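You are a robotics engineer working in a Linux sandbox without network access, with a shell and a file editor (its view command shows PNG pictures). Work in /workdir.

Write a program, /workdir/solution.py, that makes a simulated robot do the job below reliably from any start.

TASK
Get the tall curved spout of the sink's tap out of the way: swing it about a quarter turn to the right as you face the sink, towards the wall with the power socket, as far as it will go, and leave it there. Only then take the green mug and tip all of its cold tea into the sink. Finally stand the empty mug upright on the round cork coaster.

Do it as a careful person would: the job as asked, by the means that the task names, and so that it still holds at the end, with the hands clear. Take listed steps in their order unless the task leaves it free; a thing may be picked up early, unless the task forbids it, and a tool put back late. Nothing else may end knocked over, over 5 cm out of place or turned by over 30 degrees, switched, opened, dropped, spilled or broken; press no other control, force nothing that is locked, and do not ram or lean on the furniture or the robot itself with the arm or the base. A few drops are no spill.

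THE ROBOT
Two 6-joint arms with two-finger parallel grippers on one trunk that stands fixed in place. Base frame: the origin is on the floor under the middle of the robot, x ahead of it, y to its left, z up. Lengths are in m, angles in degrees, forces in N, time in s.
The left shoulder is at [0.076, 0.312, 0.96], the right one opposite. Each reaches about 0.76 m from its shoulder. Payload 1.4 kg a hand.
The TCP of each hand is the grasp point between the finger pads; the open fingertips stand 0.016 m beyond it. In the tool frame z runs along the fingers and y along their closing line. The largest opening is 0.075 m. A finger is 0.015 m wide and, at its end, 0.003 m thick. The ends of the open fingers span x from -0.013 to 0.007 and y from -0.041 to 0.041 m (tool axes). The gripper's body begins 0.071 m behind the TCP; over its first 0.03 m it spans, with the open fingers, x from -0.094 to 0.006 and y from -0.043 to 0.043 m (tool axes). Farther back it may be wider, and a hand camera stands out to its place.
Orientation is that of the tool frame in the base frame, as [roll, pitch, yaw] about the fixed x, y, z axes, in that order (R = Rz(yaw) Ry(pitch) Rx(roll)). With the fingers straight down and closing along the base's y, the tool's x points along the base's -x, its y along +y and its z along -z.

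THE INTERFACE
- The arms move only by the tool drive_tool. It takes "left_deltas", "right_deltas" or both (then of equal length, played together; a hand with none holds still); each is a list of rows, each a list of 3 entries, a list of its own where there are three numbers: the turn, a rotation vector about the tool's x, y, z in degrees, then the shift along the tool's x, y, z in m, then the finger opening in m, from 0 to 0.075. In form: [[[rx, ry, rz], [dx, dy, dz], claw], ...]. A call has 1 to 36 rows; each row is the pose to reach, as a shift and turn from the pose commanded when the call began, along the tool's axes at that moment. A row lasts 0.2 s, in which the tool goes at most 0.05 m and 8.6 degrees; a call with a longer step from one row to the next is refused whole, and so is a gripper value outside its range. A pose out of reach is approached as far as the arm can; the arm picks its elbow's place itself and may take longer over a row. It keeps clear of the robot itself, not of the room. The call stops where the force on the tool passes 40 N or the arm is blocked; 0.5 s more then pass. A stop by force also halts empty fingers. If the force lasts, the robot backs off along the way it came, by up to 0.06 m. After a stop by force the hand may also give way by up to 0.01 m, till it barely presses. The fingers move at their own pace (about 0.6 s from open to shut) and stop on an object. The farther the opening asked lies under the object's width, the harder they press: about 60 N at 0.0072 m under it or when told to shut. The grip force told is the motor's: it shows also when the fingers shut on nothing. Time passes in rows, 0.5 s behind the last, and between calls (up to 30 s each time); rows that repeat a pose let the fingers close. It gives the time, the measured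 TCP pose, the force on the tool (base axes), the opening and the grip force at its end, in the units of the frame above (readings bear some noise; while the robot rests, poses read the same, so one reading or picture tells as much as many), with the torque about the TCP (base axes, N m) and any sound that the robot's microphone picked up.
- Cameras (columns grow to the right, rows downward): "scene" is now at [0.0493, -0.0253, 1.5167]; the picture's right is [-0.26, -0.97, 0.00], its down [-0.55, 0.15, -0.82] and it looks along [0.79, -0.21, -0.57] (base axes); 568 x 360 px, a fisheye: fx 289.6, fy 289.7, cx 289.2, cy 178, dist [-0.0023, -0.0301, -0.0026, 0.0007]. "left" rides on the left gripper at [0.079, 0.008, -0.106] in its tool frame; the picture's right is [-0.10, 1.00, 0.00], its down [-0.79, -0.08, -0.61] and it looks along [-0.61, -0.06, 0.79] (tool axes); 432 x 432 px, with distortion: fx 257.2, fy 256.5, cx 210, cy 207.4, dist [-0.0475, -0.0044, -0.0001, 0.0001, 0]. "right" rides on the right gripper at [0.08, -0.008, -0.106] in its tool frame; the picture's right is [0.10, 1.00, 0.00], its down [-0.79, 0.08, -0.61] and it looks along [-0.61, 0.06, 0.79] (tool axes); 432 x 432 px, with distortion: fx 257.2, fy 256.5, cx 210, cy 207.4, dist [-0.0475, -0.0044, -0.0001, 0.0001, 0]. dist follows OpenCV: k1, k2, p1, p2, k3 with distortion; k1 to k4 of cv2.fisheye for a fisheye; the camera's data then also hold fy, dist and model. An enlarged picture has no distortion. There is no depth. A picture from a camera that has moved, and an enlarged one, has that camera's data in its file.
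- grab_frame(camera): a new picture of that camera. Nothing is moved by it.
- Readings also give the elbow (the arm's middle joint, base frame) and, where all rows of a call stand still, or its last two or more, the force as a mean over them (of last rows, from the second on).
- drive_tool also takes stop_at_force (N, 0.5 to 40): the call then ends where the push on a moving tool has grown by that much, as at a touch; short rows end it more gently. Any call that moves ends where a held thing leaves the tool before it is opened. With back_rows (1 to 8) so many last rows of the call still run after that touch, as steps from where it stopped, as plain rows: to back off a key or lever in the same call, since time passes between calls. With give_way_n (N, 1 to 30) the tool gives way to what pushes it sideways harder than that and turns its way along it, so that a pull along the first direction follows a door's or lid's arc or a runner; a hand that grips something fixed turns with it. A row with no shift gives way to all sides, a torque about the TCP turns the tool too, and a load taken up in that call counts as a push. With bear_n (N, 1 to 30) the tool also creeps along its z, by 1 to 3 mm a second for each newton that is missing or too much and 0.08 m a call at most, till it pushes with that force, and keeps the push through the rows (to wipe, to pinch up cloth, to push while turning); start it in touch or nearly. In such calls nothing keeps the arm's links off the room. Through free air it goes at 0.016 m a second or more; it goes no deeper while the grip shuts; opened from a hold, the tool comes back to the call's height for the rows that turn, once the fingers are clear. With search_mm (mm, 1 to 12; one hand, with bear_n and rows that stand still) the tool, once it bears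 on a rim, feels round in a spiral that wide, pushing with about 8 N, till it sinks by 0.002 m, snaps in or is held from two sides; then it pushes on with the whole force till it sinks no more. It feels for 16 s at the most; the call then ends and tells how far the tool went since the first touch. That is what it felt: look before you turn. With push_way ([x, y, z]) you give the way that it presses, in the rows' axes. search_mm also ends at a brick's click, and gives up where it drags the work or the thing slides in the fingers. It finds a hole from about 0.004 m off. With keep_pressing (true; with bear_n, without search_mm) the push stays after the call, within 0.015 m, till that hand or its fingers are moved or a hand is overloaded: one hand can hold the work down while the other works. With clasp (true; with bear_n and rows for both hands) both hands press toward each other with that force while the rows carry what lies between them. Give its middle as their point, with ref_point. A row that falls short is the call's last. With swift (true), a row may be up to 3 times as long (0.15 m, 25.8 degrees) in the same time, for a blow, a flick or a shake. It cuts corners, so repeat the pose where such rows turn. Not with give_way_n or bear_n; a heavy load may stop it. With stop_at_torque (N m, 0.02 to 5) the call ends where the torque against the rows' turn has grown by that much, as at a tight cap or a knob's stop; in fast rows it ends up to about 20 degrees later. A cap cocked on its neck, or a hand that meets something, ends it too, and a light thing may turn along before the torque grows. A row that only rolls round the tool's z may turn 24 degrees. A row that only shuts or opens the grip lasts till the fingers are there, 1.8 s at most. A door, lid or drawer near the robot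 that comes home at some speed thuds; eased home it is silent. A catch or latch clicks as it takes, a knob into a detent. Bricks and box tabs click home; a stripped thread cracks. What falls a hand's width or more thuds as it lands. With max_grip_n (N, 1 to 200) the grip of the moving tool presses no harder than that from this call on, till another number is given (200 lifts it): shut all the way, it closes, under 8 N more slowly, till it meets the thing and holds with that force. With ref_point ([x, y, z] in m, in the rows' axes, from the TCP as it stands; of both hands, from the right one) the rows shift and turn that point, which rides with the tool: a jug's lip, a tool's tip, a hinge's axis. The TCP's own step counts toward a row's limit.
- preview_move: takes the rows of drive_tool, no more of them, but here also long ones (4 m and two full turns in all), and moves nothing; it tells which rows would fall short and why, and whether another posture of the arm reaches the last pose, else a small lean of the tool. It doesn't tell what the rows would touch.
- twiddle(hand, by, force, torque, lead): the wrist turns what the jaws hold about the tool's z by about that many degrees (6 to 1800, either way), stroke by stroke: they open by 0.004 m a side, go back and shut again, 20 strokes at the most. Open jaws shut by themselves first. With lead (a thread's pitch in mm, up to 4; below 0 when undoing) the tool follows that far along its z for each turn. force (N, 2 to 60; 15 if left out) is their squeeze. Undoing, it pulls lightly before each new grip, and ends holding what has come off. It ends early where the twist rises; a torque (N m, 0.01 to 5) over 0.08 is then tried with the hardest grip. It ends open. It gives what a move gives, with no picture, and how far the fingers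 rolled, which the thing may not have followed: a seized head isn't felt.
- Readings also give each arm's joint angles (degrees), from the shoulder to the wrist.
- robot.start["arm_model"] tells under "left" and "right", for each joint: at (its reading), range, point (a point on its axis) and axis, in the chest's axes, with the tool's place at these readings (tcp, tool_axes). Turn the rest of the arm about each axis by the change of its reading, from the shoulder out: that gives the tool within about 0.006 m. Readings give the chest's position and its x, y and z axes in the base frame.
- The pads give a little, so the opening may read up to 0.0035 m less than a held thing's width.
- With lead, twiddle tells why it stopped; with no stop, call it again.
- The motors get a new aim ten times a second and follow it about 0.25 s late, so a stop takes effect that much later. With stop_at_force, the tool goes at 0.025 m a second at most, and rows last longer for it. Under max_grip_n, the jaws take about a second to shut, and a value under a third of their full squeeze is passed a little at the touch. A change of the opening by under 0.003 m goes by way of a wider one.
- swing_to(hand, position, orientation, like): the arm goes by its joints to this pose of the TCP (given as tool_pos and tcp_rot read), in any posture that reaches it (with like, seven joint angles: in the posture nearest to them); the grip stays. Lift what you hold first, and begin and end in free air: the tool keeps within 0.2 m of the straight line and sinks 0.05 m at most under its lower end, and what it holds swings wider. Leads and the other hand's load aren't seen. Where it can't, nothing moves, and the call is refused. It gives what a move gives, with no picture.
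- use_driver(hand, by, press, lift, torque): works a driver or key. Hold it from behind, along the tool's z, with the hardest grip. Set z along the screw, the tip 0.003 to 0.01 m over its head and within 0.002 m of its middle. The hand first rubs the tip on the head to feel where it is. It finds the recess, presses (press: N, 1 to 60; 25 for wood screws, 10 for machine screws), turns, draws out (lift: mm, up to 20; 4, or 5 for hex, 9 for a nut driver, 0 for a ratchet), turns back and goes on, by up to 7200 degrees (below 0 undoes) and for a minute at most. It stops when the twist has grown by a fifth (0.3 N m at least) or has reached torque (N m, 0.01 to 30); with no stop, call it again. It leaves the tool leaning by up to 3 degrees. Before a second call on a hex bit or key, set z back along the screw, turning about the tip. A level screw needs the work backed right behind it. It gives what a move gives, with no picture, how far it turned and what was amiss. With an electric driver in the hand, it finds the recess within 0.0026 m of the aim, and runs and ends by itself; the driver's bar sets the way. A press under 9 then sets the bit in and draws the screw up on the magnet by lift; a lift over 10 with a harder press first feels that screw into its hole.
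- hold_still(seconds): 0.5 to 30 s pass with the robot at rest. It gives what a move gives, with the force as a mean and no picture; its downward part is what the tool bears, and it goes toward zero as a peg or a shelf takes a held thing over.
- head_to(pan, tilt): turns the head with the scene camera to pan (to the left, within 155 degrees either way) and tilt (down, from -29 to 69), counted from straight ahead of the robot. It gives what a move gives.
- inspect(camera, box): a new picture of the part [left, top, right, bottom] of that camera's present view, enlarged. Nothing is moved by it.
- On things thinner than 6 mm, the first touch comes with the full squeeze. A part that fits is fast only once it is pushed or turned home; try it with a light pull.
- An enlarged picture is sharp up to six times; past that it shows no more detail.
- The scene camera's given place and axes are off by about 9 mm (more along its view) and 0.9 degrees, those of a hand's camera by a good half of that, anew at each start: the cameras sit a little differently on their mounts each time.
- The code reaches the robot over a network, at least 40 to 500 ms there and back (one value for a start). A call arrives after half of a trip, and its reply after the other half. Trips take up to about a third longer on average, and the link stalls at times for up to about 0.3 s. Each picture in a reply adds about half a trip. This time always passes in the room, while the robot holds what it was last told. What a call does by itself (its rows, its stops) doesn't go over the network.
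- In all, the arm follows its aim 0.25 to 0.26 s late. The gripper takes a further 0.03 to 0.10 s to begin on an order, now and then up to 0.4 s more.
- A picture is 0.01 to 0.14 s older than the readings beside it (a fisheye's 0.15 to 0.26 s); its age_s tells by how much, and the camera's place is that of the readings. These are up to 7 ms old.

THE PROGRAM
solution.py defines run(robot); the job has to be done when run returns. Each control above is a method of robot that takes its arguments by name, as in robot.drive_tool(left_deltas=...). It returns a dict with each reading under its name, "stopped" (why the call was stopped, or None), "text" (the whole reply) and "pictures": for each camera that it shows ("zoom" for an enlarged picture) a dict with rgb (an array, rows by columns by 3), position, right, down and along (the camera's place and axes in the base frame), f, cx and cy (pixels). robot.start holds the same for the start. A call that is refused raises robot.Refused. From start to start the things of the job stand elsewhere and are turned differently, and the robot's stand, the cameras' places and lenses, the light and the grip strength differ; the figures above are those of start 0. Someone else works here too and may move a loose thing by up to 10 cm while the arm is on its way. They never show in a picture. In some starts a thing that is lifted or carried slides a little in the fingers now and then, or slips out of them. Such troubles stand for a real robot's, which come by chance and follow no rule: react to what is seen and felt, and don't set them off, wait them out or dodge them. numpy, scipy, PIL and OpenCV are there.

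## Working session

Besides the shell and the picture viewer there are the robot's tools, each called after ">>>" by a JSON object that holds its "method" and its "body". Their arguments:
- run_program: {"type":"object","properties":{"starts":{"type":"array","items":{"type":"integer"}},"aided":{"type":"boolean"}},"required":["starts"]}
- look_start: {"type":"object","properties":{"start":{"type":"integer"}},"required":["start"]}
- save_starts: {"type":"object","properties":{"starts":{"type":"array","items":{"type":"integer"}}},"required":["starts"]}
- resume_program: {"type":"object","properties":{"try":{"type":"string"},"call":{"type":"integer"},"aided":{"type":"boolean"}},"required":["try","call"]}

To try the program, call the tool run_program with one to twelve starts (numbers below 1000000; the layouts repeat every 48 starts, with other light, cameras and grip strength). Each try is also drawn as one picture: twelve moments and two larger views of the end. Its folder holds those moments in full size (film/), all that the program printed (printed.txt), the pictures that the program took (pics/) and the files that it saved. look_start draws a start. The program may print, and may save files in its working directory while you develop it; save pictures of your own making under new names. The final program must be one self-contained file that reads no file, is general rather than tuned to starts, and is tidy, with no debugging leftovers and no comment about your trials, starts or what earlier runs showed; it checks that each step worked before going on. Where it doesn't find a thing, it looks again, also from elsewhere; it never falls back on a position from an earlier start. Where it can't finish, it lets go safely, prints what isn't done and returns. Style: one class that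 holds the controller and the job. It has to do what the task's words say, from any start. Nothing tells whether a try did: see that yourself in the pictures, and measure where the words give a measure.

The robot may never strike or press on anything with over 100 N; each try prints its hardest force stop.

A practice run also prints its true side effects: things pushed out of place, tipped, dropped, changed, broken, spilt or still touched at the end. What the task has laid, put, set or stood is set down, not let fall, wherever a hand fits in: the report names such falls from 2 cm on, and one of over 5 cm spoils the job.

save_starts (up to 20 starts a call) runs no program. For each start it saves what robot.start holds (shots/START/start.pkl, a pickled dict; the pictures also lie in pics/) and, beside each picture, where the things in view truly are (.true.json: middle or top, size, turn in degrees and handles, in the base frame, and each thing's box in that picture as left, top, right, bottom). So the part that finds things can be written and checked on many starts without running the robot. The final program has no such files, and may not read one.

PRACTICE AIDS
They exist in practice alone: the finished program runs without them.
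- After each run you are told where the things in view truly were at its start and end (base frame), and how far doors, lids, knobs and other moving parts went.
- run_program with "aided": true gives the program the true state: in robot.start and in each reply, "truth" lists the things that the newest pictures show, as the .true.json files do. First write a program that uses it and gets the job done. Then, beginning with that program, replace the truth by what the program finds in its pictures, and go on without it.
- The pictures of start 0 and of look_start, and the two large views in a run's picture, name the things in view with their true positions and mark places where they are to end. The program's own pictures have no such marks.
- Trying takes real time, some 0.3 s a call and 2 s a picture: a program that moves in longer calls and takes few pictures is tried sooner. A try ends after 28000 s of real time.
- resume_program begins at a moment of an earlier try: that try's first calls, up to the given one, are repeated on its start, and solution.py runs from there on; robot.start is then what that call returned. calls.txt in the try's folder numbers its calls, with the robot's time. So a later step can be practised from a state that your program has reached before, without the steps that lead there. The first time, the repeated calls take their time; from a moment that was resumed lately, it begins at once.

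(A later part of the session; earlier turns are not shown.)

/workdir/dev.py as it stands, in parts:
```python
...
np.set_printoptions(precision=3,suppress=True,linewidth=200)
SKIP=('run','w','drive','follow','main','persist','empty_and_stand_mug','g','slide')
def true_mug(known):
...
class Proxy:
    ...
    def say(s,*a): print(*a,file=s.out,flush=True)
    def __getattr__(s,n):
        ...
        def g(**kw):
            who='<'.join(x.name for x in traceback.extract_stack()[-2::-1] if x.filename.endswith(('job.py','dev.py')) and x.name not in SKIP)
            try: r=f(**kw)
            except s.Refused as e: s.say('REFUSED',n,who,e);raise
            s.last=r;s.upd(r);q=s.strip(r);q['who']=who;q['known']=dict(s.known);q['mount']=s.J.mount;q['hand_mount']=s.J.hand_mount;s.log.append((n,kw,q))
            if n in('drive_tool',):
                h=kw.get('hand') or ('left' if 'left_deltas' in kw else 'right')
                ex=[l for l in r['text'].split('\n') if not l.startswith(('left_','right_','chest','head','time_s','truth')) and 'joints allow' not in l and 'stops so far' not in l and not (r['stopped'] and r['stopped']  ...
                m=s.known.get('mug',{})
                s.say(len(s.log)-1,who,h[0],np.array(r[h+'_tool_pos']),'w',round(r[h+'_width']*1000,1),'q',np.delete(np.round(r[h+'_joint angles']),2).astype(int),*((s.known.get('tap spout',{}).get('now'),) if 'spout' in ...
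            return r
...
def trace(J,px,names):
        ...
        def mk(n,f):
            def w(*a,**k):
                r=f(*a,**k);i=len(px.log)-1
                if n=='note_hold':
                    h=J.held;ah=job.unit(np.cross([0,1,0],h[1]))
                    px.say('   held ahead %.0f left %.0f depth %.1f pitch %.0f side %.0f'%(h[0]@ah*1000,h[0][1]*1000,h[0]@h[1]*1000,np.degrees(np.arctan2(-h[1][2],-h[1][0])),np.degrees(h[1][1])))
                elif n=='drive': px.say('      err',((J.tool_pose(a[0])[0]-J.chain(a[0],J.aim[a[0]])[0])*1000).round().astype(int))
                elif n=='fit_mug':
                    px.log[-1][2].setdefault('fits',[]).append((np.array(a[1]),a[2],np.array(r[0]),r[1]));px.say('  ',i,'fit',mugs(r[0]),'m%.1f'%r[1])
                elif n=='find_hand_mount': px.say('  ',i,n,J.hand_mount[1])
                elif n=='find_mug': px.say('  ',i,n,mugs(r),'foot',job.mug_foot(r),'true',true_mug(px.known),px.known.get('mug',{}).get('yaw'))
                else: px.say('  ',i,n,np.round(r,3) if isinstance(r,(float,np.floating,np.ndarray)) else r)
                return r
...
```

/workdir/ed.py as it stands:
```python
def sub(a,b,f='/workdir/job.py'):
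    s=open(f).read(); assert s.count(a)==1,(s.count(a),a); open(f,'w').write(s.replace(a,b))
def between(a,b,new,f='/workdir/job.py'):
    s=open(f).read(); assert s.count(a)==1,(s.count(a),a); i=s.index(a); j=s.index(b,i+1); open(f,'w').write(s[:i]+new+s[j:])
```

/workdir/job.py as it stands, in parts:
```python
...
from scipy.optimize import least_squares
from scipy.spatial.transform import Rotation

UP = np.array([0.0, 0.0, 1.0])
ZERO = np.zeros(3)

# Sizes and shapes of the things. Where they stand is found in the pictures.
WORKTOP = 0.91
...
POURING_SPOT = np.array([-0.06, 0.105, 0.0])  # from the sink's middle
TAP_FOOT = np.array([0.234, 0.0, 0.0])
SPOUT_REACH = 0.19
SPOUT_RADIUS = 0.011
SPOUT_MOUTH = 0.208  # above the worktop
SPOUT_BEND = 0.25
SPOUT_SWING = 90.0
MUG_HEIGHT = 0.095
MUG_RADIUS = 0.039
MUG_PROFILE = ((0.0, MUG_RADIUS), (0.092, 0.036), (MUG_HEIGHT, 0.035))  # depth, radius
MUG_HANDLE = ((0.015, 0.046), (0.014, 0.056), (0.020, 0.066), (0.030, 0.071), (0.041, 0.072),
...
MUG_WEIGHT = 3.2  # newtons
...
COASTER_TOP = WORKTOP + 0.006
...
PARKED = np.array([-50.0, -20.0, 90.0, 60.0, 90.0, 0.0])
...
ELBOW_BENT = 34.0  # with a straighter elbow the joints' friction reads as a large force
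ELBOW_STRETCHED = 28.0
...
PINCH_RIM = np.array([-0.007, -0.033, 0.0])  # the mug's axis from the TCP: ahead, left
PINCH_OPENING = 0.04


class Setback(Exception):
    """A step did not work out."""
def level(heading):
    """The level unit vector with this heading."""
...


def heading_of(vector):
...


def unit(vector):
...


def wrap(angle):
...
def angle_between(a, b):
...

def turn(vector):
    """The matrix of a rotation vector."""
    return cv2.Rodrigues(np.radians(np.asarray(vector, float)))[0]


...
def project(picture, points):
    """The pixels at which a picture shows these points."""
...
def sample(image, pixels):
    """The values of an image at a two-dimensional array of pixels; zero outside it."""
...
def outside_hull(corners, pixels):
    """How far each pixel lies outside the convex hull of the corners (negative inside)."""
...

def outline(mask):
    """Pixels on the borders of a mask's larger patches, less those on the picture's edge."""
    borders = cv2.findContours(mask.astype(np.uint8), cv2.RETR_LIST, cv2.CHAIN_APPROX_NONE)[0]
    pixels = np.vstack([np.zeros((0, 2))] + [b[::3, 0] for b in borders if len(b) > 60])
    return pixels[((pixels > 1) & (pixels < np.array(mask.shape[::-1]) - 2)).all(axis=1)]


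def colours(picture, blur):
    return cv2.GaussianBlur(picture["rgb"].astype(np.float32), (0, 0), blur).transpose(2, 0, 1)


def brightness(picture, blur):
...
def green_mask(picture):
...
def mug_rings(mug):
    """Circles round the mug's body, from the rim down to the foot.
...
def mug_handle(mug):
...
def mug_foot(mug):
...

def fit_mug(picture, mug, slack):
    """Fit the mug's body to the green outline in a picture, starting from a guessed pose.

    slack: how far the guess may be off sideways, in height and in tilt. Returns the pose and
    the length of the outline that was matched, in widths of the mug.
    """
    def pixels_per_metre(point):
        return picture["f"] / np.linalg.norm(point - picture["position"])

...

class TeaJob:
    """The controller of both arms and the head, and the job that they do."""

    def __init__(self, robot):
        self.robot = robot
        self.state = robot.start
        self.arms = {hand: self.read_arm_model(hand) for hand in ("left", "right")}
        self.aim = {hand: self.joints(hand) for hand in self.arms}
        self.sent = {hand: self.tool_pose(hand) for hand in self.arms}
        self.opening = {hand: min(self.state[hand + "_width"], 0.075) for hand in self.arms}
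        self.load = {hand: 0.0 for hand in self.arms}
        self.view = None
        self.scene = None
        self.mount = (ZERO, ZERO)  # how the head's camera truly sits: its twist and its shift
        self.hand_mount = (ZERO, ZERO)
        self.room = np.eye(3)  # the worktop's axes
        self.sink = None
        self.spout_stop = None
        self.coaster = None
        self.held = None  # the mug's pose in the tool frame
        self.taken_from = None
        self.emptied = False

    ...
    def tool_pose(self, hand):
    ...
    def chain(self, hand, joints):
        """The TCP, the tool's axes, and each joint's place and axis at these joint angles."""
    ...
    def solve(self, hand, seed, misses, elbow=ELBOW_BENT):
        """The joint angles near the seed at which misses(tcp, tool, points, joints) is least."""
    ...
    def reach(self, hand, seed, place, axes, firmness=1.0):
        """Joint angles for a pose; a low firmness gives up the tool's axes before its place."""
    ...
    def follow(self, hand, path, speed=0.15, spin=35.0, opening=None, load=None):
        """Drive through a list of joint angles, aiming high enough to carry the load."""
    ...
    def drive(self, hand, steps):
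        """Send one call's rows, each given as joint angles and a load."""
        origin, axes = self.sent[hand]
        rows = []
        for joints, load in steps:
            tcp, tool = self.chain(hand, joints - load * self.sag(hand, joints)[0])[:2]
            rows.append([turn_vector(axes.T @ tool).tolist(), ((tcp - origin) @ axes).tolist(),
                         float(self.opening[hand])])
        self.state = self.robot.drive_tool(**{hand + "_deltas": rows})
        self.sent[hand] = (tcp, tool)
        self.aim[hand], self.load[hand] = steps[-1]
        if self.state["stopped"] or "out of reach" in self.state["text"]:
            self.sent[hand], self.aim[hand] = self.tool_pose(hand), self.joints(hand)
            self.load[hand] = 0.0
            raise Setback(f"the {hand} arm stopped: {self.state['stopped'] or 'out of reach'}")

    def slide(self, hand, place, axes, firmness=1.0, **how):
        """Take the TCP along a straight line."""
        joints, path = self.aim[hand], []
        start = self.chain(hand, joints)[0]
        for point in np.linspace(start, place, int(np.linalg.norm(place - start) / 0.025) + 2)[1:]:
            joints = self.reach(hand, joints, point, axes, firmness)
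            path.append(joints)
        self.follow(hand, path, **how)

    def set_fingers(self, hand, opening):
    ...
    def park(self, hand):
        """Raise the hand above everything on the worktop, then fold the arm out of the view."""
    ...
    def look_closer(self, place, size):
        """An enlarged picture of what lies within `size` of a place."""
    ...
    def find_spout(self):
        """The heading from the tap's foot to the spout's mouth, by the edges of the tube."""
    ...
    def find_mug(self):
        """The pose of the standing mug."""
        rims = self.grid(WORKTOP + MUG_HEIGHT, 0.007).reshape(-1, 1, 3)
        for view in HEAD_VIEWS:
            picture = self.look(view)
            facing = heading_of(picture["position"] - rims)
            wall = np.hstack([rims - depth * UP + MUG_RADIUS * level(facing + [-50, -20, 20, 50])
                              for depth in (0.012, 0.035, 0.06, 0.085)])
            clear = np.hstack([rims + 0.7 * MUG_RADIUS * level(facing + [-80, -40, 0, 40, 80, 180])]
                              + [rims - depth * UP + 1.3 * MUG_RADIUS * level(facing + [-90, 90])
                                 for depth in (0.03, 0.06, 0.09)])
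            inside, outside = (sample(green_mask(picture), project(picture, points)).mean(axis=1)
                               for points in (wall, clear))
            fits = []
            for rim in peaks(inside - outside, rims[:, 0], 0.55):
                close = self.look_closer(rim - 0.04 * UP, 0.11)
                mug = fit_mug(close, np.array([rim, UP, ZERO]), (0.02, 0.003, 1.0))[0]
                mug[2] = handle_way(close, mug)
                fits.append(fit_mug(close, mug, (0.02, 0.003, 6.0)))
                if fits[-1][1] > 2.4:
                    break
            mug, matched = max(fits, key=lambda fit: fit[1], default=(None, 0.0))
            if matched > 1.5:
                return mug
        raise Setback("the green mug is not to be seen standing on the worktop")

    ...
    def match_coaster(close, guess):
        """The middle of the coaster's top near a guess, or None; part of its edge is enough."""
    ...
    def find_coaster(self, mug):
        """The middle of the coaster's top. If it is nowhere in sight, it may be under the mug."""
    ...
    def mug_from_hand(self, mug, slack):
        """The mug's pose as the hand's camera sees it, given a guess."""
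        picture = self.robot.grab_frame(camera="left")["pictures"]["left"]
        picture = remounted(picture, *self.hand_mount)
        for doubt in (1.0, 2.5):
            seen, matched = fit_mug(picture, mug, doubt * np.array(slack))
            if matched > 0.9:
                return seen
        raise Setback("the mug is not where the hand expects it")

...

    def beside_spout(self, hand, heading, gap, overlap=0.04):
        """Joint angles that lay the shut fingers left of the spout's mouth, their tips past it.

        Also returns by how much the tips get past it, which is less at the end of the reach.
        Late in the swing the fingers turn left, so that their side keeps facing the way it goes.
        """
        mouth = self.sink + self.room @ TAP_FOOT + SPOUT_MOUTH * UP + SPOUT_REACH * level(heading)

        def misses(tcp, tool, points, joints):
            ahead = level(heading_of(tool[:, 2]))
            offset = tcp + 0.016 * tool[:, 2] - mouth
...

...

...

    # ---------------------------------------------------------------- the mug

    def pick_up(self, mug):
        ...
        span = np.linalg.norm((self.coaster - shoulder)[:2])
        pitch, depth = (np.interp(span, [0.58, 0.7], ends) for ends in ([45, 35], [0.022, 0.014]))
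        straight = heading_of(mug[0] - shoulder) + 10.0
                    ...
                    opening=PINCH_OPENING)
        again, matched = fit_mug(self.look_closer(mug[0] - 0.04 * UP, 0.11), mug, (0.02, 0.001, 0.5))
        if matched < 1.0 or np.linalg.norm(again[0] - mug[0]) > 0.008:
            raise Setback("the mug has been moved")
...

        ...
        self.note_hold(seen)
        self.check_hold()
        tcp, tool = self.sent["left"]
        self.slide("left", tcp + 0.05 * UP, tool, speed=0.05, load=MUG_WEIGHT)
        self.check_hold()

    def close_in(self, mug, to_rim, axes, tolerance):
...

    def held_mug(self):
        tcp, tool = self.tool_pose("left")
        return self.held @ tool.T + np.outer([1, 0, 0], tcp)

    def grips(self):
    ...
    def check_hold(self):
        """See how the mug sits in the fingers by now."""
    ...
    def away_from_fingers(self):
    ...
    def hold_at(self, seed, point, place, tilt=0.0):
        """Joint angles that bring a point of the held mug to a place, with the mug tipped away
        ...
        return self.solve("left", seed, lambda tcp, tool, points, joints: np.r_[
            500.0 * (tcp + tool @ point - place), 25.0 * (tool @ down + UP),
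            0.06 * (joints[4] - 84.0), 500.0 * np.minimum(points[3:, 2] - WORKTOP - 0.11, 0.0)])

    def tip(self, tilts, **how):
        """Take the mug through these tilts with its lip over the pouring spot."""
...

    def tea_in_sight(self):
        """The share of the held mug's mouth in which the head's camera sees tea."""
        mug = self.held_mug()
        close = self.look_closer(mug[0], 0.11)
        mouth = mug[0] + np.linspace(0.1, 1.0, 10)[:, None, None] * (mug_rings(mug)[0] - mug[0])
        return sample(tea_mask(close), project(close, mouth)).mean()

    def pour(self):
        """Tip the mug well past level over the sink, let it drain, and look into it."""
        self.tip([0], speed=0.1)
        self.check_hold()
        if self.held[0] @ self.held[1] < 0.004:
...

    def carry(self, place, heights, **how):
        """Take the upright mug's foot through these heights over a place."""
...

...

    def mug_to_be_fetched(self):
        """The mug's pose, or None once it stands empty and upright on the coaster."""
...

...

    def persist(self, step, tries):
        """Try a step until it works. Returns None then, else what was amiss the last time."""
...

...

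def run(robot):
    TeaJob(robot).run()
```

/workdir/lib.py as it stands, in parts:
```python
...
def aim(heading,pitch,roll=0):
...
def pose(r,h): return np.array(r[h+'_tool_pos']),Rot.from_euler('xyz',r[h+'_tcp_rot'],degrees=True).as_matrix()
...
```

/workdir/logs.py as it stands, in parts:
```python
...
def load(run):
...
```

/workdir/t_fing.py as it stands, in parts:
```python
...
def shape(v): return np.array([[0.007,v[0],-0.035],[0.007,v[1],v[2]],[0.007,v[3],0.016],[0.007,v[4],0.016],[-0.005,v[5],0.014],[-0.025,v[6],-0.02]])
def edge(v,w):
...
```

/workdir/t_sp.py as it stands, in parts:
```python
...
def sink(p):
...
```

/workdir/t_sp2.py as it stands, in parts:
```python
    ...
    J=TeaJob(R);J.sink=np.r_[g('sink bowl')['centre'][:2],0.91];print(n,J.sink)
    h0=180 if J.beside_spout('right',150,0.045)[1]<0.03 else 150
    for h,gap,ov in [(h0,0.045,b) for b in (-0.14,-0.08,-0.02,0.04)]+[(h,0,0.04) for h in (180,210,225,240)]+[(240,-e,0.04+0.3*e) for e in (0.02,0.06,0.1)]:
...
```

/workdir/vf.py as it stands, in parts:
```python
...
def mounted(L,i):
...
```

View /workdir/v/a.png

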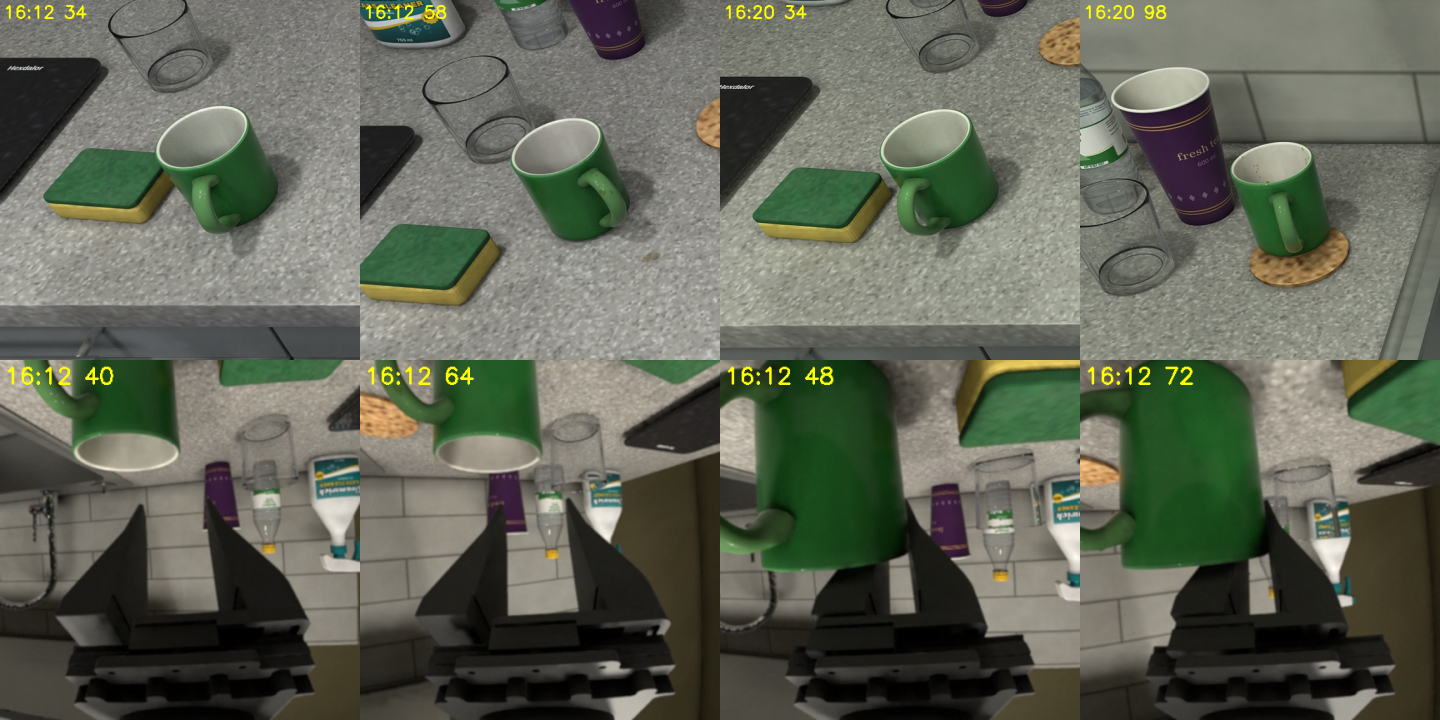

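```bash
cd /workdir && cp job.py job_v2.py && python3 - <<'E'
from ed import *
sub("from scipy.spatial.transform import Rotation","from scipy.spatial import cKDTree\nfrom scipy.spatial.transform import Rotation")
between("def outline(mask):","def colours(",'''def outline(mask):
    """The pixels on the borders of a mask's larger patches, and their outward normals."""
    borders = cv2.findContours(mask.astype(np.uint8), cv2.RETR_LIST, cv2.CHAIN_APPROX_NONE)[0]
    pixels = np.vstack([[[0, 0]]] + [border[:, 0] for border in borders if len(border) > 60])
    slopes = np.dstack(np.gradient(cv2.GaussianBlur(mask.astype(np.float32), (0, 0), 3.0))[::-1])
    normals = -unit(slopes[pixels[:, 1], pixels[:, 0]] + 1e-9)
    inner = ((pixels > 1) & (pixels < np.array(mask.shape[::-1]) - 2)).all(axis=1)
    return (pixels + 0.5 * normals)[inner], normals[inner]


''')
between("def fit_mug(picture, mug, slack):","class TeaJob",'''def wall_outline(picture, mug):
    """Pixels round the part of the mug's wall that faces the camera, and their outward normals."""
    rim, axis = mug[:2]
    across = unit(np.cross(axis, picture["position"] - rim))
    front = np.cross(across, axis)
    half = np.degrees(np.arccos(min(MUG_RADIUS / ((picture["position"] - rim) @ front), 0.9)))
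    arc = level(np.linspace(-half, half, 27))[:, :2] @ [front, across]
    top, bottom = (rim - depth * axis + radius * arc for depth, radius in MUG_PROFILE)
    edges = project(picture, [top, np.linspace(top[-1], bottom[-1], 27),
                              bottom[::-1], np.linspace(bottom[0], top[0], 27)])
    normals = unit(np.gradient(edges, axis=1) + 1e-9)[..., ::-1] * [1.0, -1.0]
    return edges[:, 1:-1].reshape(-1, 2), normals[:, 1:-1].reshape(-1, 2)


def fit_mug(picture, mug, slack):
    """Fit the mug's wall to the green outline in a picture, starting from a guessed pose.

    slack: how far the guess may be off sideways, in height and in tilt. Returns the pose and
    the share of the wall's outline that was matched.
    """
    border, facing = outline(green_mask(picture))
    width = 2.0 * MUG_RADIUS * picture["f"] / np.linalg.norm(mug[0] - picture["position"])
    scale = np.repeat(slack, (2, 1, 3))

    def posed(change):
        return np.vstack([mug[0] + (change * scale)[:3], mug[1:] @ turn((change * scale)[3:]).T])

    def pairs(change, gate):
        """The outline's points that have a border nearby which faces their way, and that border."""
        pixels, normals = wall_outline(picture, posed(change))
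        gaps, nearest = cKDTree(np.c_[border, 1.5 * gate * facing]).query(
            np.c_[pixels, 1.5 * gate * normals])
        return gaps < gate, border[nearest[gaps < gate]]

    def cost(change, gate, used, partners):
        pixels, normals = wall_outline(picture, posed(change))
        off = ((pixels[used] - partners) * normals[used]).sum(axis=1) * 5.0 / gate
        return np.r_[np.sign(off) * np.sqrt(np.log1p(off ** 2)), 1.5 * change]

    best = np.zeros(6)
    for limit in np.array([0.5, 0.35, 0.2, 0.12, 0.07, 0.04, 0.04]) * width:
        best = least_squares(cost, best, args=(limit, *pairs(best, limit)), max_nfev=12).x
    return posed(best), pairs(best, 0.025 * width)[0].mean()


def handle_way(picture, mug):
    """The way to the standing mug's handle: green beside the wall, a paler green before it."""
    ways = level(np.arange(0.0, 360.0, 3.0))
    on, past = (project(picture, [mug_handle([*mug[:2], stretch * way]) for way in ways])
                for stretch in (1.0, 1.3))
    body, green = project(picture, mug_rings(mug)).reshape(-1, 2), green_mask(picture)
    before = (outside_hull(body, on) < 0) & (ways @ (picture["position"] - mug[0]) > 0.0)[:, None]
    red = np.log(sample(colours(picture, 2.0)[0], on) + 8.0)
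    votes = (2.0 * sample(green, on) - 1.0) * (outside_hull(body, on) > 4)
    if before.any():
        pale = np.tanh((red - np.median(red[before]) - 0.2) / 0.15)
        votes += before * np.minimum(pale, 2.0 * sample(green, on) - 1.0)
    # Green that goes on past the handle belongs to something else.
    votes[:, 3:] -= 2.5 * (sample(green, past) * (outside_hull(body, past) > 40))[:, 3:]
    return ways[sum(np.roll(votes.sum(axis=1), by) for by in range(-2, 3)).argmax()]


''')
sub("MUG_PROFILE = ((0.0, MUG_RADIUS), (0.092, 0.036), (MUG_HEIGHT, 0.035))  # depth, radius","MUG_PROFILE = ((0.001, MUG_RADIUS), (0.093, 0.036))  # depth under the rim, radius")
E
cat > t_fit.py <<'E'
import sys,time,dev
from vf import *
import job_v2
for d in sorted(sum([glob.glob(f'runs/{int(r):03d}_*') for r in sys.argv[2:]],[])):
    run=d[5:8]+':'+d.split('start')[1];L=load(run);head=[];hand=[]
    for i,(n,kw,r) in enumerate(L):
        if 'fits' not in r: continue
        r.setdefault('hand_mount',(job.ZERO,job.ZERO))
        p=mounted(L,i);g,sl,f,m=r['fits'][0]
        if len(g)<3: continue
        if 'find_mug' in r['who'] and 'head' in sys.argv[1]:
            a,_=job.fit_mug(p,g,sl);a[2]=job.handle_way(p,a);a,m2=job.fit_mug(p,a,(0.02,0.003,6.0))
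            print(run,i,((a[0]-dev.true_mug(r['known'])-[0,0,0.048])*1000).round(),np.degrees(a[1][:2]).round(),'h',round(job.wrap(job.heading_of(a[2])-r['known']['mug']['yaw'])),m2)
        if 'left' in r['pictures'] and 'hand' in sys.argv[1]:
            t=time.time();a,m2=job.fit_mug(p,g,sl);t=time.time()-t
            R=job.Rotation.from_euler('xyz',r['left_tcp_rot'],degrees=True).as_matrix()
            def held(a):
                h=(a-np.outer([1,0,0],r['left_tool_pos']))@R;ah=job.unit(np.cross([0,1,0],h[1]))
                return np.array([h[0]@ah*1000,h[0][1]*1000,h[0]@h[1]*1000,np.degrees(np.arctan2(-h[1][2],-h[1][0])),np.degrees(h[1][1])])
            hand.append(np.r_[held(a)-held(r['fits'][-1][2]),m2,t])
            if np.abs(hand[-1][:5]).max()>5 or m2<0.35: print('   ',run,i,r['who'][14:24],held(a).round(),held(r['fits'][-1][2]).round(),m2)
    if hand: print(run,len(hand),np.median(hand,0).round(2),np.min(hand,0)[5])
E
python3 t_fit.py head 15 16; python3 t_fit.py hand 15 16
```

```text
015:14 42 [ -3. -11.   4.] [1. 1.] h 0 0.95
015:14 99 [ -2. -10.   3.] [1. 1.] h -2 0.94
015:14 126 [ -3. -10.   2.] [2. 0.] h -3 0.89
015:14 132 [ -3. -10.   2.] [2. 0.] h -3 0.89
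015:14 163 [ -5. -11.   3.] [1. 0.] h -5 0.88
015:31 35 [ 1. -1.  4.] [1. 1.] h 1 0.98
015:31 73 [-4. -4.  5.] [1. 1.] h -2 0.94
015:6 28 [-10.   6.   5.] [2. 0.] h 3 0.87
015:6 87 [-13.   5.   4.] [ 2. -0.] h 2 0.98
016:12 34 [-5. -6.  6.] [1. 1.] h 0 0.86
016:12 58 [-4. -7.  4.] [1. 1.] h -2 0.98
016:12 80 [-3. -6.  3.] [1. 1.] h -1 0.98
016:12 119 [-0. -3.  0.] [2. 1.] h -3 0.89
016:12 123 [-1. -4.  1.] [2. 0.] h -3 0.89
016:12 152 [-0. -4.  0.] [2. 1.] h -3 0.87
016:14 25 [ -3. -10.   4.] [1. 1.] h 0 0.95
016:14 64 [-4. -9.  2.] [2. 0.] h -1 0.9
016:14 68 [-4. -9.  2.] [2. 0.] h -1 0.9
016:14 97 [ -4. -10.   3.] [1. 0.] h -4 0.88
016:16 34 [ 1. -4.  4.] [1. 1.] h 0 0.98
016:16 73 [-0. -5.  2.] [1. 1.] h -3 0.83
016:20 34 [-8. -5.  7.] [1. 1.] h 3 0.77
016:20 58 [-8. -5.  7.] [1. 1.] h 1 0.77
016:20 98 [-15.  -7.   9.] [0. 0.] h 1 0.97
016:20 117 [-15.  -7.   9.] [0. 0.] h 1 0.97
016:20 136 [-15.  -7.   9.] [0. 0.] h 1 0.97
016:20 155 [-15.  -7.   9.] [0. 0.] h 1 0.97
016:20 174 [-15.  -7.   9.] [0. 0.] h 1 0.97
016:22 25 [-5. -7.  7.] [1. 1.] h -2 0.86
016:22 56 [-4. -7.  6.] [2. 1.] h -1 0.86
016:22 97 [-7. -8.  5.] [1. 1.] h -5 0.86Traceback (most recent call last):
  File "/workdir/t_fit.py", line 16, in <module>
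    R=job.Rotation.from_euler('xyz',r['left_tcp_rot'],degrees=True).as_matrix()
                                    ~^^^^^^^^^^^^^^^^
KeyError: 'left_tcp_rot'
```

```bash
cd /workdir && python3 - <<'E'
from ed import *
sub("return (pixels + 0.5 * normals)[inner], normals[inner]","return (pixels - 0.5 * normals)[inner], normals[inner]")
sub("((0.001, MUG_RADIUS), (0.093, 0.036))","((0.0, MUG_RADIUS), (0.094, 0.036))")
sub("1.5 * change]","2.0 * change]")
s=open('t_fit.py').read().replace("            R=job.Rot","            st=[x for _,_,x in L[:i] if 'left_tcp_rot' in x][-1]\n            R=job.Rot").replace("r['left_t","st['left_t");open('t_fit.py','w').write(s)
E
python3 t_fit.py head 15 16 | awk 'NR%2==1'; python3 t_fit.py hand 15 16
```

```text
015:14 42 [-0. -9. -1.] [0. 0.] h 0 0.96
015:14 126 [ 3. -7. -4.] [ 0. -0.] h -3 0.91
015:14 163 [ 3. -8. -3.] [-0. -0.] h -5 0.88
015:31 73 [ 3.  1. -2.] [-0. -0.] h -2 0.96
015:6 87 [-8.  6. -2.] [ 0. -0.] h -1 0.98
016:12 58 [ 1. -3. -2.] [0. 0.] h 1 1.0
016:12 119 [ 5. -1. -5.] [ 0. -0.] h -3 0.89
016:12 152 [ 6. -1. -5.] [-0. -0.] h -6 0.89
016:14 64 [ 3. -7. -4.] [ 0. -1.] h -4 0.9
016:14 97 [ 2. -8. -3.] [-0. -0.] h -4 0.89
016:16 73 [ 7. -0. -4.] [-0. -0.] h 0 0.86
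016:20 58 [-4. -2.  1.] [-0. -0.] h 1 0.81
016:20 117 [-4. -1.  0.] [-1. -0.] h -2 0.99
016:20 155 [-4. -2.  0.] [-1. -1.] h -2 0.99
016:22 25 [-2. -6.  2.] [ 0. -0.] h -2 0.89
016:22 97 [-1. -6. -0.] [-0. -0.] h -5 0.88
    015:14 140 close_in<p [  4. -34. -24.  26.  -0.] [ -3. -33. -24.  26.  -1.] 0.56
015:14 27 [ 0.38 -0.35 -0.34  0.35  0.14  0.84  0.1 ] 0.48
    015:31 47 check_hold [ -6. -32.  20.  41.   0.] [ -2. -37.  20.  35.  -4.] 0.88
    015:31 49 check_hold [ -6. -32.  20.  41.  -0.] [ -2. -38.  20.  36.  -4.] 0.89
015:31 10 [-1.89  2.88 -0.22  2.52  1.72  0.88  0.11] 0.51
015:6 10 [ 0.48  0.11 -0.01 -0.2  -0.53  0.72  0.12] 0.5
    016:12 42 close_in<p [  0. -31. -31.  37.  -1.] [ -5. -31. -28.  40.   1.] 0.54
016:12 28 [ 1.66 -0.29 -0.52 -0.32  0.11  0.74  0.11] 0.48
    016:14 76 close_in<p [ 11. -30. -30.  28.  -0.] [ -0. -29. -29.  27.  -0.] 0.54
016:14 17 [ 0.02 -0.23 -0.33  0.53  0.23  0.84  0.1 ] 0.49
016:16 10 [ 0.42  0.49 -0.18  0.34  0.27  0.89  0.1 ] 0.61
    016:20 40 pick_up [ 32. -30. -38.  38.   1.] [ 37. -31. -54.  34.  -0.] 0.68
    016:20 48 check_hold [ -6. -32.  15.  39.   1.] [-34. -13.   7.  35.   2.] 0.77
    016:20 50 check_hold [ -6. -32.  15.  40.   1.] [-33. -14.  11.  37.   1.] 0.83
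    016:20 64 pick_up [ 36. -31. -42.  36.   0.] [ 42. -31. -56.  31.  -1.] 0.66
    016:20 72 check_hold [ -5. -31.  16.  39.   1.] [-23. -19.   7.  32.   2.] 0.8
    016:20 74 check_hold [ -6. -31.  16.  39.   1.] [-20. -21.  11.  35.   0.] 0.8
    016:20 76 check_hold [ -4. -34.  16.  37.  -1.] [-18. -25.  12.  36.  -0.] 0.79
    016:20 80 check_hold [ -5. -30.  18.  39.   2.] [ -7. -30.  14.  32.  -1.] 0.8
    016:20 84 check_hold [ -0. -35.  12.  38.  -0.] [ -6. -31.   6.  37.   5.] 0.64
016:20 36 [ 2.91 -0.24 -0.01  0.36  0.19  0.46  0.13] 0.39
016:22 15 [ 0.3  -0.21 -0.12  0.16  0.13  0.87  0.11] 0.63
```

```bash
cd /workdir && python3 - <<'E'
from ed import *
sub("PINCH_OPENING = 0.04\n","PINCH_OPENING = 0.04\nCARRY_HEIGHT = 0.04\n")
sub("SPOUT_SWING = 90.0\n","SPOUT_SWING = 90.0\nPUSH_HEIGHTS = (0.03, 0.045, 0.02, 0.035, 0.03)  # above the mouth, try by try\n")
sub("        self.spout_stop = None\n","")
sub("        self.taken_from = None\n","        self.droop = 0.0  # how much lower the held mug is than the readings say\n        self.taken_from = None\n")
between('''        if self.state["stopped"] or "out of reach"''',"    def slide(",'''        stopped = self.state["stopped"] or ""
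        # The joints' friction alone can hold the arm a few centimetres off its aim.
        arrived = np.linalg.norm(self.tool_pose(hand)[0] - self.chain(hand, joints)[0]) < 0.04
        if stopped or ("out of reach" in self.state["text"] and not arrived):
            self.sent[hand], self.aim[hand] = self.tool_pose(hand), self.joints(hand)
            self.load[hand] = 0.0
            if not (arrived and "blocked" in stopped):
                raise Setback(f"the {hand} arm {stopped or 'does not reach'}")

''')
sub("if fits[-1][1] > 2.4:","if fits[-1][1] > 0.72:")
sub("if matched > 1.5:","if matched > 0.55:")
sub("if matched > 0.9:","if matched > 0.33:")
between("    def beside_spout(","    # ---------------------------------------------------------------- the mug",'''    def beside_spout(self, hand, height, heading, gap, overlap=0.04):
        """Joint angles that lay the shut fingers left of the spout's end, their tips past it.

        Also returns by how much the tips get past it, which is less at the end of the reach.
        Late in the swing the fingers turn left, so that their side keeps facing the way it goes.
        """
        end = self.sink + self.room @ TAP_FOOT + SPOUT_MOUTH * UP + SPOUT_REACH * level(heading)
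        way = max(heading_of(end - self.arms[hand]["points"][0]), heading - 228.0)
        ahead, left = level(way), level(way + 90.0)

        def misses(tcp, tool, points, joints):
            offset = tcp + 0.016 * tool[:, 2] - end
            return np.r_[500.0 * (offset[2] - height - 0.2 * max(offset @ ahead, 0.0)),
                         500.0 * (offset @ left - SPOUT_RADIUS - 0.004 - gap),
                         100.0 * (offset @ ahead - overlap),
                         300.0 * min(offset @ ahead - min(overlap, 0.0), 0.0),
                         0.3 * min(heading_of(tool[:, 2]) - way, 0.0),
                         3.0 * (tool[2, 2] - 0.25), 0.15 * (joints[4] - 90.0), joints[5],
                         0.13 * min(joints[2] - ELBOW_BENT - 4.0, 0.0)]

        seed = np.array([0.0, 30.0, 75.0, -25.0, 90.0, 0.0])
        joints = self.solve(hand, seed, misses, ELBOW_STRETCHED)
        tcp, tool = self.chain(hand, joints)[:2]
        return joints, (tcp + 0.016 * tool[:, 2] - end) @ ahead

    def push_spout(self, hand, height, start, end, overrun):
        """Push the spout round from one heading to another, then on by at most the overrun.

        Returns whether the fingers were brought to a halt there.
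        """
        def beside(heading, gap, overlap=0.04):
            return self.beside_spout(hand, height, heading, gap, overlap)[0]

        try:
            self.follow(hand, [beside(start, 0.045, by) for by in (-0.14, -0.08, -0.02, 0.04)],
                        opening=0.0)
            self.follow(hand, [beside(heading, 0.0) for heading in np.linspace(start, end, 16)],
                        speed=0.05)
            for extra in np.arange(0.02, overrun, 0.02):
                before = self.tool_pose(hand)[0]
                self.follow(hand, [beside(end, -extra, 0.04 + 0.3 * extra)], speed=0.03)
                tcp, tool = self.tool_pose(hand)
                lag, progress = np.array([tcp - self.sent[hand][0], before - tcp]) @ tool[:, 1]
                if self.state["stopped"] or (lag > 0.042 and progress < 0.003):
                    return True
            return False
        finally:
            tcp, tool = self.tool_pose(hand)
            back = -level(heading_of(tool[:, 2]))
            self.slide(hand, tcp + 0.008 * tool[:, 1] + 0.015 * back, tool, speed=0.05)
            self.slide(hand, tcp + 0.02 * tool[:, 1] + 0.16 * back, tool)
            self.park(hand)

    def swing_spout(self):
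        """Swing the spout to the right until its stop is felt and seen, or it goes no farther."""
        heading = self.find_spout()
        stop = heading + SPOUT_SWING
        for height in PUSH_HEIGHTS:
            overlap = self.beside_spout("right", height, heading, 0.045)[1]
            if overlap < 0.03 and stop - heading > 60.0:
                self.attempt(self.push_spout, "left", height, heading, heading + 30.0, 0.0)
                heading = self.find_spout()
            end = max(heading, stop)
            halted = self.attempt(self.push_spout, "right", height, heading, end, 0.11)
            heading = self.find_spout()
            if heading > stop - (4.0 if halted else 1.0):
                return
        if heading < stop - 10.0:
            raise Setback("the spout does not go as far as its stop")

''')
sub("[0.022, 0.014]","[0.022, 0.015]")
sub('''        again, matched = fit_mug(self.look_closer(mug[0] - 0.04 * UP, 0.11), mug, (0.02, 0.001, 0.5))
        if matched < 1.0 or''','''        close = self.look_closer(mug[0] - 0.04 * UP, 0.11)
        again, matched = fit_mug(close, mug, (0.02, 0.001, 0.5))
        if matched < 0.25 or''')
sub('''        self.check_hold()
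        tcp, tool = self.sent["left"]
        self.slide("left", tcp + 0.05 * UP, tool, speed=0.05, load=MUG_WEIGHT)
''','''        self.check_hold()
        self.droop = underside(self.held_mug())[2] - self.taken_from[2]
        tcp, tool = self.sent["left"]
        self.slide("left", tcp + (CARRY_HEIGHT + 0.008) * UP, tool, speed=0.05, load=MUG_WEIGHT)
''')
sub('''def wall_outline(''','''def underside(mug):
    """The point under the middle of the mug's foot that is level with its lowest edge."""
    return mug_foot(mug) - MUG_PROFILE[-1][1] * np.linalg.norm(mug[1, :2]) * UP


def wall_outline(''')
sub('''    def held_mug(self):
        tcp, tool = self.tool_pose("left")
''','''    def held_mug(self, joints=None):
        """The held mug's pose by the arm's readings, or at the given joint angles."""
        tcp, tool = self.tool_pose("left") if joints is None else self.chain("left", joints)[:2]
''')
sub('''500.0 * (tcp + tool @ point - place), 25.0 * (tool @ down + UP),''','''500.0 * (tcp + tool @ point - self.droop * UP - place), 25.0 * (tool @ down + UP),''')
between("    def tip(self","    def tea_in_sight",'''    def lip_place(self, tilt):
        """Where the mug's lip is held at a tilt: well inside the sink once tea can run."""
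        spot = self.sink + self.room @ POURING_SPOT
        homeward = level(heading_of(self.arms["left"]["points"][0] - spot))
        return (spot + np.interp(tilt, [0, 70, 90, 130], [0.14, 0.09, 0.09, 0.13]) * UP
                + np.interp(tilt, [0, 40], [0.03, 0.0]) * homeward)

    def tip(self, tilts, **how):
        """Take the mug through these tilts over the sink."""
        lip, path = self.held[0] + MUG_RADIUS * self.away_from_fingers(), [self.aim["left"]]
        for tilt in tilts:
            path.append(self.hold_at(path[-1], lip, self.lip_place(tilt), tilt))
        self.follow("left", path[1:], load=MUG_WEIGHT, **how)

''')
sub('''        mug = self.held_mug()
        close = self.look_closer(mug[0], 0.11)
        mouth''','''        mug, close = self.sight_mug()
        mouth''')
sub('''    def tea_in_sight''','''    def sight_mug(self):
        """The held mug's pose as the head's camera sees it, and the picture."""
        guess = self.held_mug() - np.outer([self.droop, 0.0, 0.0], UP)
        close = self.look_closer(guess[0] - 0.06 * guess[1], 0.13)
        mug, matched = fit_mug(close, guess, (0.02, 0.003, 6.0))
        return mug if matched > 0.3 else guess, close

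    def tea_in_sight''')
sub("        self.tip([0], speed=0.1)\n","        self.carry(np.r_[self.lip_place(0)[:2], WORKTOP] + MUG_RADIUS * self.room[:, 1])\n")
between("    def carry(self","    def mug_to_be_fetched",'''    def carry(self, place, height=CARRY_HEIGHT, speed=0.07):
        """Take the upright mug along a straight line until it is this high over a place."""
        path, goal = [self.aim["left"]], place + height * UP
        start = underside(self.held_mug(path[0])) - self.droop * UP
        for point in waypoints(start, goal):
            mug = self.held_mug(path[-1])
            foot = point + mug_foot(mug) - underside(mug)
            path.append(self.hold_at(path[-1], mug_foot(self.held), foot))
        self.follow("left", path[1:], speed=speed, load=MUG_WEIGHT)

    def lower(self, place):
        """Bring the mug down on a place and hand its weight over."""
        self.carry(place, 0.025, speed=0.04)
        self.carry(place, -0.004, speed=0.03)
        self.follow("left", [self.aim["left"]], load=0.0)
        self.droop = underside(self.held_mug())[2] - place[2]

    def sight_coaster(self):
        """Look at the held mug and the coaster together; returns the mug and how far it is off."""
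        mug, close = self.sight_mug()
        seen = self.match_coaster(close, self.coaster)
        self.coaster = self.find_coaster(mug) if seen is None else seen
        return mug, (mug_foot(mug) - self.coaster) * FLAT

    def stand_on_coaster(self):
        place = self.coaster
        self.carry(place)
        self.check_hold()
        mug, miss = self.sight_coaster()
        joints = self.hold_at(self.aim["left"], mug_foot(self.held), place - miss)
        if angle_between(self.held_mug(joints)[1], UP) > 24.0:
            raise Setback("held as it is, the mug cannot be stood on the coaster")
        for tolerance in (0.009, 0.013, np.inf):
            place = place - miss
            self.lower(place)
            mug, miss = self.sight_coaster()
            if np.linalg.norm(miss) < tolerance:
                break
            self.carry(place, 0.03, speed=0.04)
        # With loose fingers, go along with the rim while a leaning mug settles flat.
        self.set_fingers("left", 0.019)
        tcp, tool = self.sent["left"]
        self.slide("left", tcp - MUG_HEIGHT * mug[1] * FLAT, tool, firmness=0.1, speed=0.02)
        self.release()

    def release(self):
        """Open the fingers, draw them straight up out of the mug, and park the arm."""
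        self.held = None
        self.load["left"] = 0.0
        self.set_fingers("left", max(self.opening["left"], 0.028))
        tcp, tool = self.sent["left"]
        clear = np.r_[tcp[:2], max(tcp[2], COASTER_TOP + MUG_HEIGHT + self.droop + 0.05)]
        self.slide("left", clear, tool, firmness=0.1, speed=0.04)
        back = max(clear[0] - 0.5, 0.0) * level(heading_of(tool[:, 2]))
        self.slide("left", clear + 0.06 * UP - back, tool, firmness=0.1)
        self.park("left")

    def let_go(self):
        """Free the left hand safely: a mug that it still holds goes back to where it stood."""
        if self.held is not None and self.grips():
            tilt = int(angle_between(self.held_mug()[1], UP))
            if tilt > 30:
                self.tip([*range(tilt - 10, 0, -10), 0])
            self.carry(np.r_[mug_foot(self.held_mug())[:2], WORKTOP])
            self.carry(self.taken_from)
            self.lower(self.taken_from)
        if self.aim["left"] is not PARKED:
            self.release()

''')
sub("ZERO = np.zeros(3)\n","FLAT = np.array([1.0, 1.0, 0.0])\nZERO = np.zeros(3)\n")
sub('''def turn(vector):''','''def waypoints(start, goal):
    return np.linspace(start, goal, int(np.linalg.norm(goal - start) / 0.025) + 2)[1:]


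def turn(vector):''')
sub('''        start = self.chain(hand, joints)[0]
        for point in np.linspace(start, place, int(np.linalg.norm(place - start) / 0.025) + 2)[1:]:
''','''        for point in waypoints(self.chain(hand, joints)[0], place):
''')
between("    def persist(","def run(robot)",'''    def attempt(self, step, *args):
        """Try a step and return its result. What was amiss with it, if anything, is noted."""
        try:
            result, self.amiss = step(*args), None
        except (Setback, self.robot.Refused) as setback:
            result, self.amiss = None, setback
        return result

    def persist(self, step, tries, recover=None):
        """Try a step until it works. Returns None then, else what was amiss the last time."""
        for _ in range(tries):
            self.attempt(step)
            amiss = self.amiss
            if amiss is None:
                break
            if recover:
                self.persist(recover, 3)
        return amiss

    def run(self):
        amiss = self.persist(self.get_ready, 3) or self.persist(self.swing_spout, 1)
        if amiss:
            print(f"Not done: swinging the spout, emptying and standing the mug ({amiss}).")
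            return
        amiss = self.persist(self.empty_and_stand_mug, 8, recover=self.let_go)
        if amiss:
            print(f"Not done: {'' if self.emptied else 'emptying and '}standing the mug ({amiss}).")


''')
s=open('dev.py').read()
s=s.replace("'g','slide')","'g','slide','attempt')").replace("'m%.1f'","'m%.2f'")
s=s.replace("            try: r=f(**kw)\n","            s.log[-1][2]['J']=copy.deepcopy({k:v for k,v in s.J.__dict__.items() if k not in('robot','state','scene','arms','amiss') and not callable(v)})\n            try: r=f(**kw)\n").replace("import sys,","import copy,sys,")
s=s.replace("                elif n=='find_hand_mount'","                elif n=='sight_coaster': px.say('  ',i,n,r[1].round(3),'droop',round(J.droop,3))\n                elif n=='find_hand_mount'")
open('dev.py','w').write(s)
E
sed -i "s/J.beside_spout('right',/J.beside_spout('right',0.03,/g" t_sp2.py; python3 t_sp2.py 22 20 9 6; cat t_off.py
```

```text
22 [ 0.644 -0.076  0.91 ]
   150 0.045 -0.14 [ 32.  16. 107. -48.  90.   0.] -0.14 [0.548 0.003 1.144] 32
   150 0.045 -0.08 [ 31.  29.  90. -43.  90.   0.] -0.08 [0.602 0.03  1.144] 31
   150 0.045 -0.02 [ 31.  43.  67. -34.  90.   0.] -0.02 [0.656 0.056 1.144] 31
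   150 0.045 0.04 [ 31.  64.  35. -31.  90.   0.] 0.033 [0.704 0.08  1.148] 31
   180 0 0.04 [ 21.  42.  67. -33.  90.   0.] 0.04 [ 0.706 -0.054  1.152] 21
   210 0 0.04 [ 12.  42.  67. -33.  90.   0.] 0.04 [ 0.735 -0.152  1.152] 12
   225 0 0.04 [  9.  49.  55. -28.  90.   0.] 0.04 [ 0.766 -0.193  1.152] 9
   240 0 0.04 [  5.  63.  36. -31.  85.  -0.] 0.037 [ 0.801 -0.221  1.149] 10
   240 -0.02 0.046 [  3.  65.  34. -32.  84.  -0.] 0.037 [ 0.805 -0.24   1.149] 10
   240 -0.06 0.058 [ -0.  68.  29. -31.  82.  -0.] 0.033 [ 0.811 -0.28   1.148] 9
   240 -0.1 0.07 [ -4.  69.  28. -31.  80.  -0.] 0.026 [ 0.811 -0.32   1.146] 7
20 [ 0.695 -0.026  0.91 ]
   180 0.045 -0.14 [ 28.  17. 106. -48.  90.   0.] -0.14 [ 0.573 -0.03   1.144] 28
   180 0.045 -0.08 [ 27.  30.  88. -42.  90.   0.] -0.08 [ 0.629 -0.007  1.144] 27
   180 0.045 -0.02 [ 27.  44.  65. -33.  90.   0.] -0.02 [0.684 0.015 1.144] 27
   180 0.045 0.04 [ 26.  65.  33. -31.  90.   0.] 0.029 [0.73  0.034 1.148] 26
   180 0 0.04 [ 23.  65.  34. -31.  90.   0.] 0.031 [ 0.748 -0.006  1.148] 23
   210 0 0.04 [ 15.  63.  35. -30.  90.   0.] 0.035 [ 0.78  -0.102  1.149] 15
   225 0 0.04 [ 12.  67.  30. -31.  90.  -0.] 0.019 [ 0.796 -0.145  1.145] 12
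   240 0 0.04 [  9.  69.  28. -31.  89.  -0.] -0.011 [ 0.805 -0.181  1.14 ] 10
   240 -0.02 0.046 [  7.  69.  28. -31.  88.  -0.] -0.013 [ 0.808 -0.2    1.14 ] 9
   240 -0.06 0.058 [  4.  69.  28. -31.  87.  -0.] -0.017 [ 0.812 -0.239  1.139] 7
   240 -0.1 0.07 [  1.  69.  28. -31.  86.  -0.] -0.023 [ 0.815 -0.277  1.139] 5
9 [ 0.695 -0.226  0.91 ]
   150 0.045 -0.14 [ 19.  16. 108. -48.  90.   0.] -0.14 [ 0.6   -0.11   1.144] 19
   150 0.045 -0.08 [ 19.  28.  91. -43.  90.   0.] -0.08 [ 0.658 -0.096  1.144] 19
   150 0.045 -0.02 [ 18.  42.  68. -35.  90.   0.] -0.02 [ 0.716 -0.082  1.144] 18
   150 0.045 0.04 [ 18.  63.  35. -30.  90.   0.] 0.035 [ 0.77  -0.069  1.149] 18
   180 0 0.04 [  7.  47.  59. -30.  90.   0.] 0.04 [ 0.762 -0.209  1.152] 7
   210 0 0.04 [ -1.  54.  45. -24.  90.  -0.] 0.04 [ 0.789 -0.307  1.152] -1
   225 0 0.04 [ -4.  65.  33. -31.  90.  -0.] 0.028 [ 0.808 -0.346  1.147] -3
   240 0 0.04 [ -8.  69.  28. -31.  80.  -0.] -0.007 [ 0.809 -0.376  1.14 ] 3
   240 -0.02 0.046 [ -9.  69.  28. -31.  81.  -0.] -0.013 [ 0.807 -0.396  1.14 ] 0
   240 -0.06 0.058 [-12.  69.  28. -31.  83.  -0.] -0.026 [ 0.802 -0.433  1.138] -4
   240 -0.1 0.07 [-14.  69.  28. -31.  84.  -0.] -0.041 [ 0.795 -0.471  1.136] -8
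6 [ 0.644 -0.276  0.91 ]
   150 0.045 -0.14 [ 17.   3. 123. -50.  90.   0.] -0.14 [ 0.55  -0.152  1.144] 17
   150 0.045 -0.08 [ 16.  16. 108. -48.  90.   0.] -0.08 [ 0.609 -0.141  1.144] 16
   150 0.045 -0.02 [ 16.  28.  91. -43.  90.   0.] -0.02 [ 0.668 -0.13   1.144] 16
   150 0.045 0.04 [ 15.  42.  67. -33.  90.   0.] 0.04 [ 0.727 -0.119  1.152] 15
   180 0 0.04 [  3.  32.  82. -39.  90.   0.] 0.04 [ 0.712 -0.26   1.152] 3
   210 0 0.04 [ -5.  39.  71. -35.  90.  -0.] 0.04 [ 0.739 -0.359  1.152] -5
   225 0 0.04 [ -9.  49.  55. -30.  86.  -0.] 0.04 [ 0.769 -0.396  1.152] -4
   240 0 0.04 [-13.  68.  32. -39.  73.  -0.] 0.029 [ 0.794 -0.421  1.146] 6
   240 -0.02 0.046 [-15.  69.  29. -36.  73.  -0.] 0.024 [ 0.793 -0.441  1.146] 5
   240 -0.06 0.058 [-18.  70.  28. -34.  72.  -0.] 0.008 [ 0.785 -0.482  1.142] 2
   240 -0.1 0.07 [-20.  69.  28. -32.  76.  -0.] -0.007 [ 0.778 -0.52   1.14 ] -5
from logs import *
import job,pickle,time
from job import *
import lib
class FakeRobot:
    Refused=KeyError
    def __init__(s,L): s.L=L;s.start=L[0][2];s.n=0
    def head_to(s,**k): return s.start
    hold_still=head_to
    def grab_frame(s,camera): return {'pictures':{'scene':pic(s.L,9)}}
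    def inspect(s,camera,box):
        s.n+=1
        if box[2]-box[0]>300: return {'pictures':{'zoom':pic(s.L,10)}}
        sc=pic(s.L,9);P=sc['position']+lib.rays(sc,[(box[0]+box[2])/2,(box[1]+box[3])/2])[0]
        d={i:np.linalg.norm(project(pic(s.L,i),P)-284) for i in(11,12,13)};i=min(d,key=d.get)
        if d[i]<130: return {'pictures':{'zoom':pic(s.L,i)}}
        z=dict(pic(s.L,12));u=project(z,P)-284;z['cx']-=u[0];z['cy']-=u[1]
        g=np.mgrid[:568,:568][::-1].reshape(2,-1).T
        z['rgb']=sample(sc['rgb'],project(sc,sc['position']+lib.rays(z,g)).reshape(568,568,2));return {'pictures':{'zoom':z}}
f0=job.fit_mug;M=[]
def fm(*a):
    r=f0(*a);M.append(round(float(r[1]),1));return r
job.fit_mug=fm
p0=job.peaks;PK=[]
def pk(sc,pl,l):
    r=p0(sc,pl,l);PK.append([round(float(sc[np.linalg.norm(pl-x,axis=-1)<1e-6][0]),2) for x in r]);return r
job.peaks=pk
for s in [22,31,9,12,20,6,13,25,1,5,14,26]:
    L=load(f'13:{s}');K=L[-1][2]['known'];J=TeaJob(FakeRobot(L));t=time.time();M.clear();PK.clear()
    J.sink=J.find_sink();h=J.find_spout();c=J.find_coaster();m=J.find_mug()
    tm=np.array(K['mug']['centre'])-0.019*level(K['mug']['yaw'])+0.048*UP
    sp=np.array(K['sponge']['centre']);sp=sp+(J.scene['position']-sp)*0.02/0.58;z=J.look_closer(sp,0.11);sp[2]=1.005
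    a=fm(z,np.array([sp,UP,0*UP]),(0.02,0.003,1))[0];a[2]=handle_way(z,a);fm(z,a,(0.02,0.003,6))
    r=lambda v:(np.array(v)*1000).round().astype(int)
    print(s,r((J.sink-K['sink bowl']['centre'])[:2]),h,r(c-K['coaster'].get('top',K['coaster'].get('centre')))[:2],r(m[0]-tm),np.degrees(m[1][:2]).round(1),round(wrap(heading_of(m[2])-K['mug']['yaw'])),M,PK,J.robot.n,round(time.time()-t,1))
```

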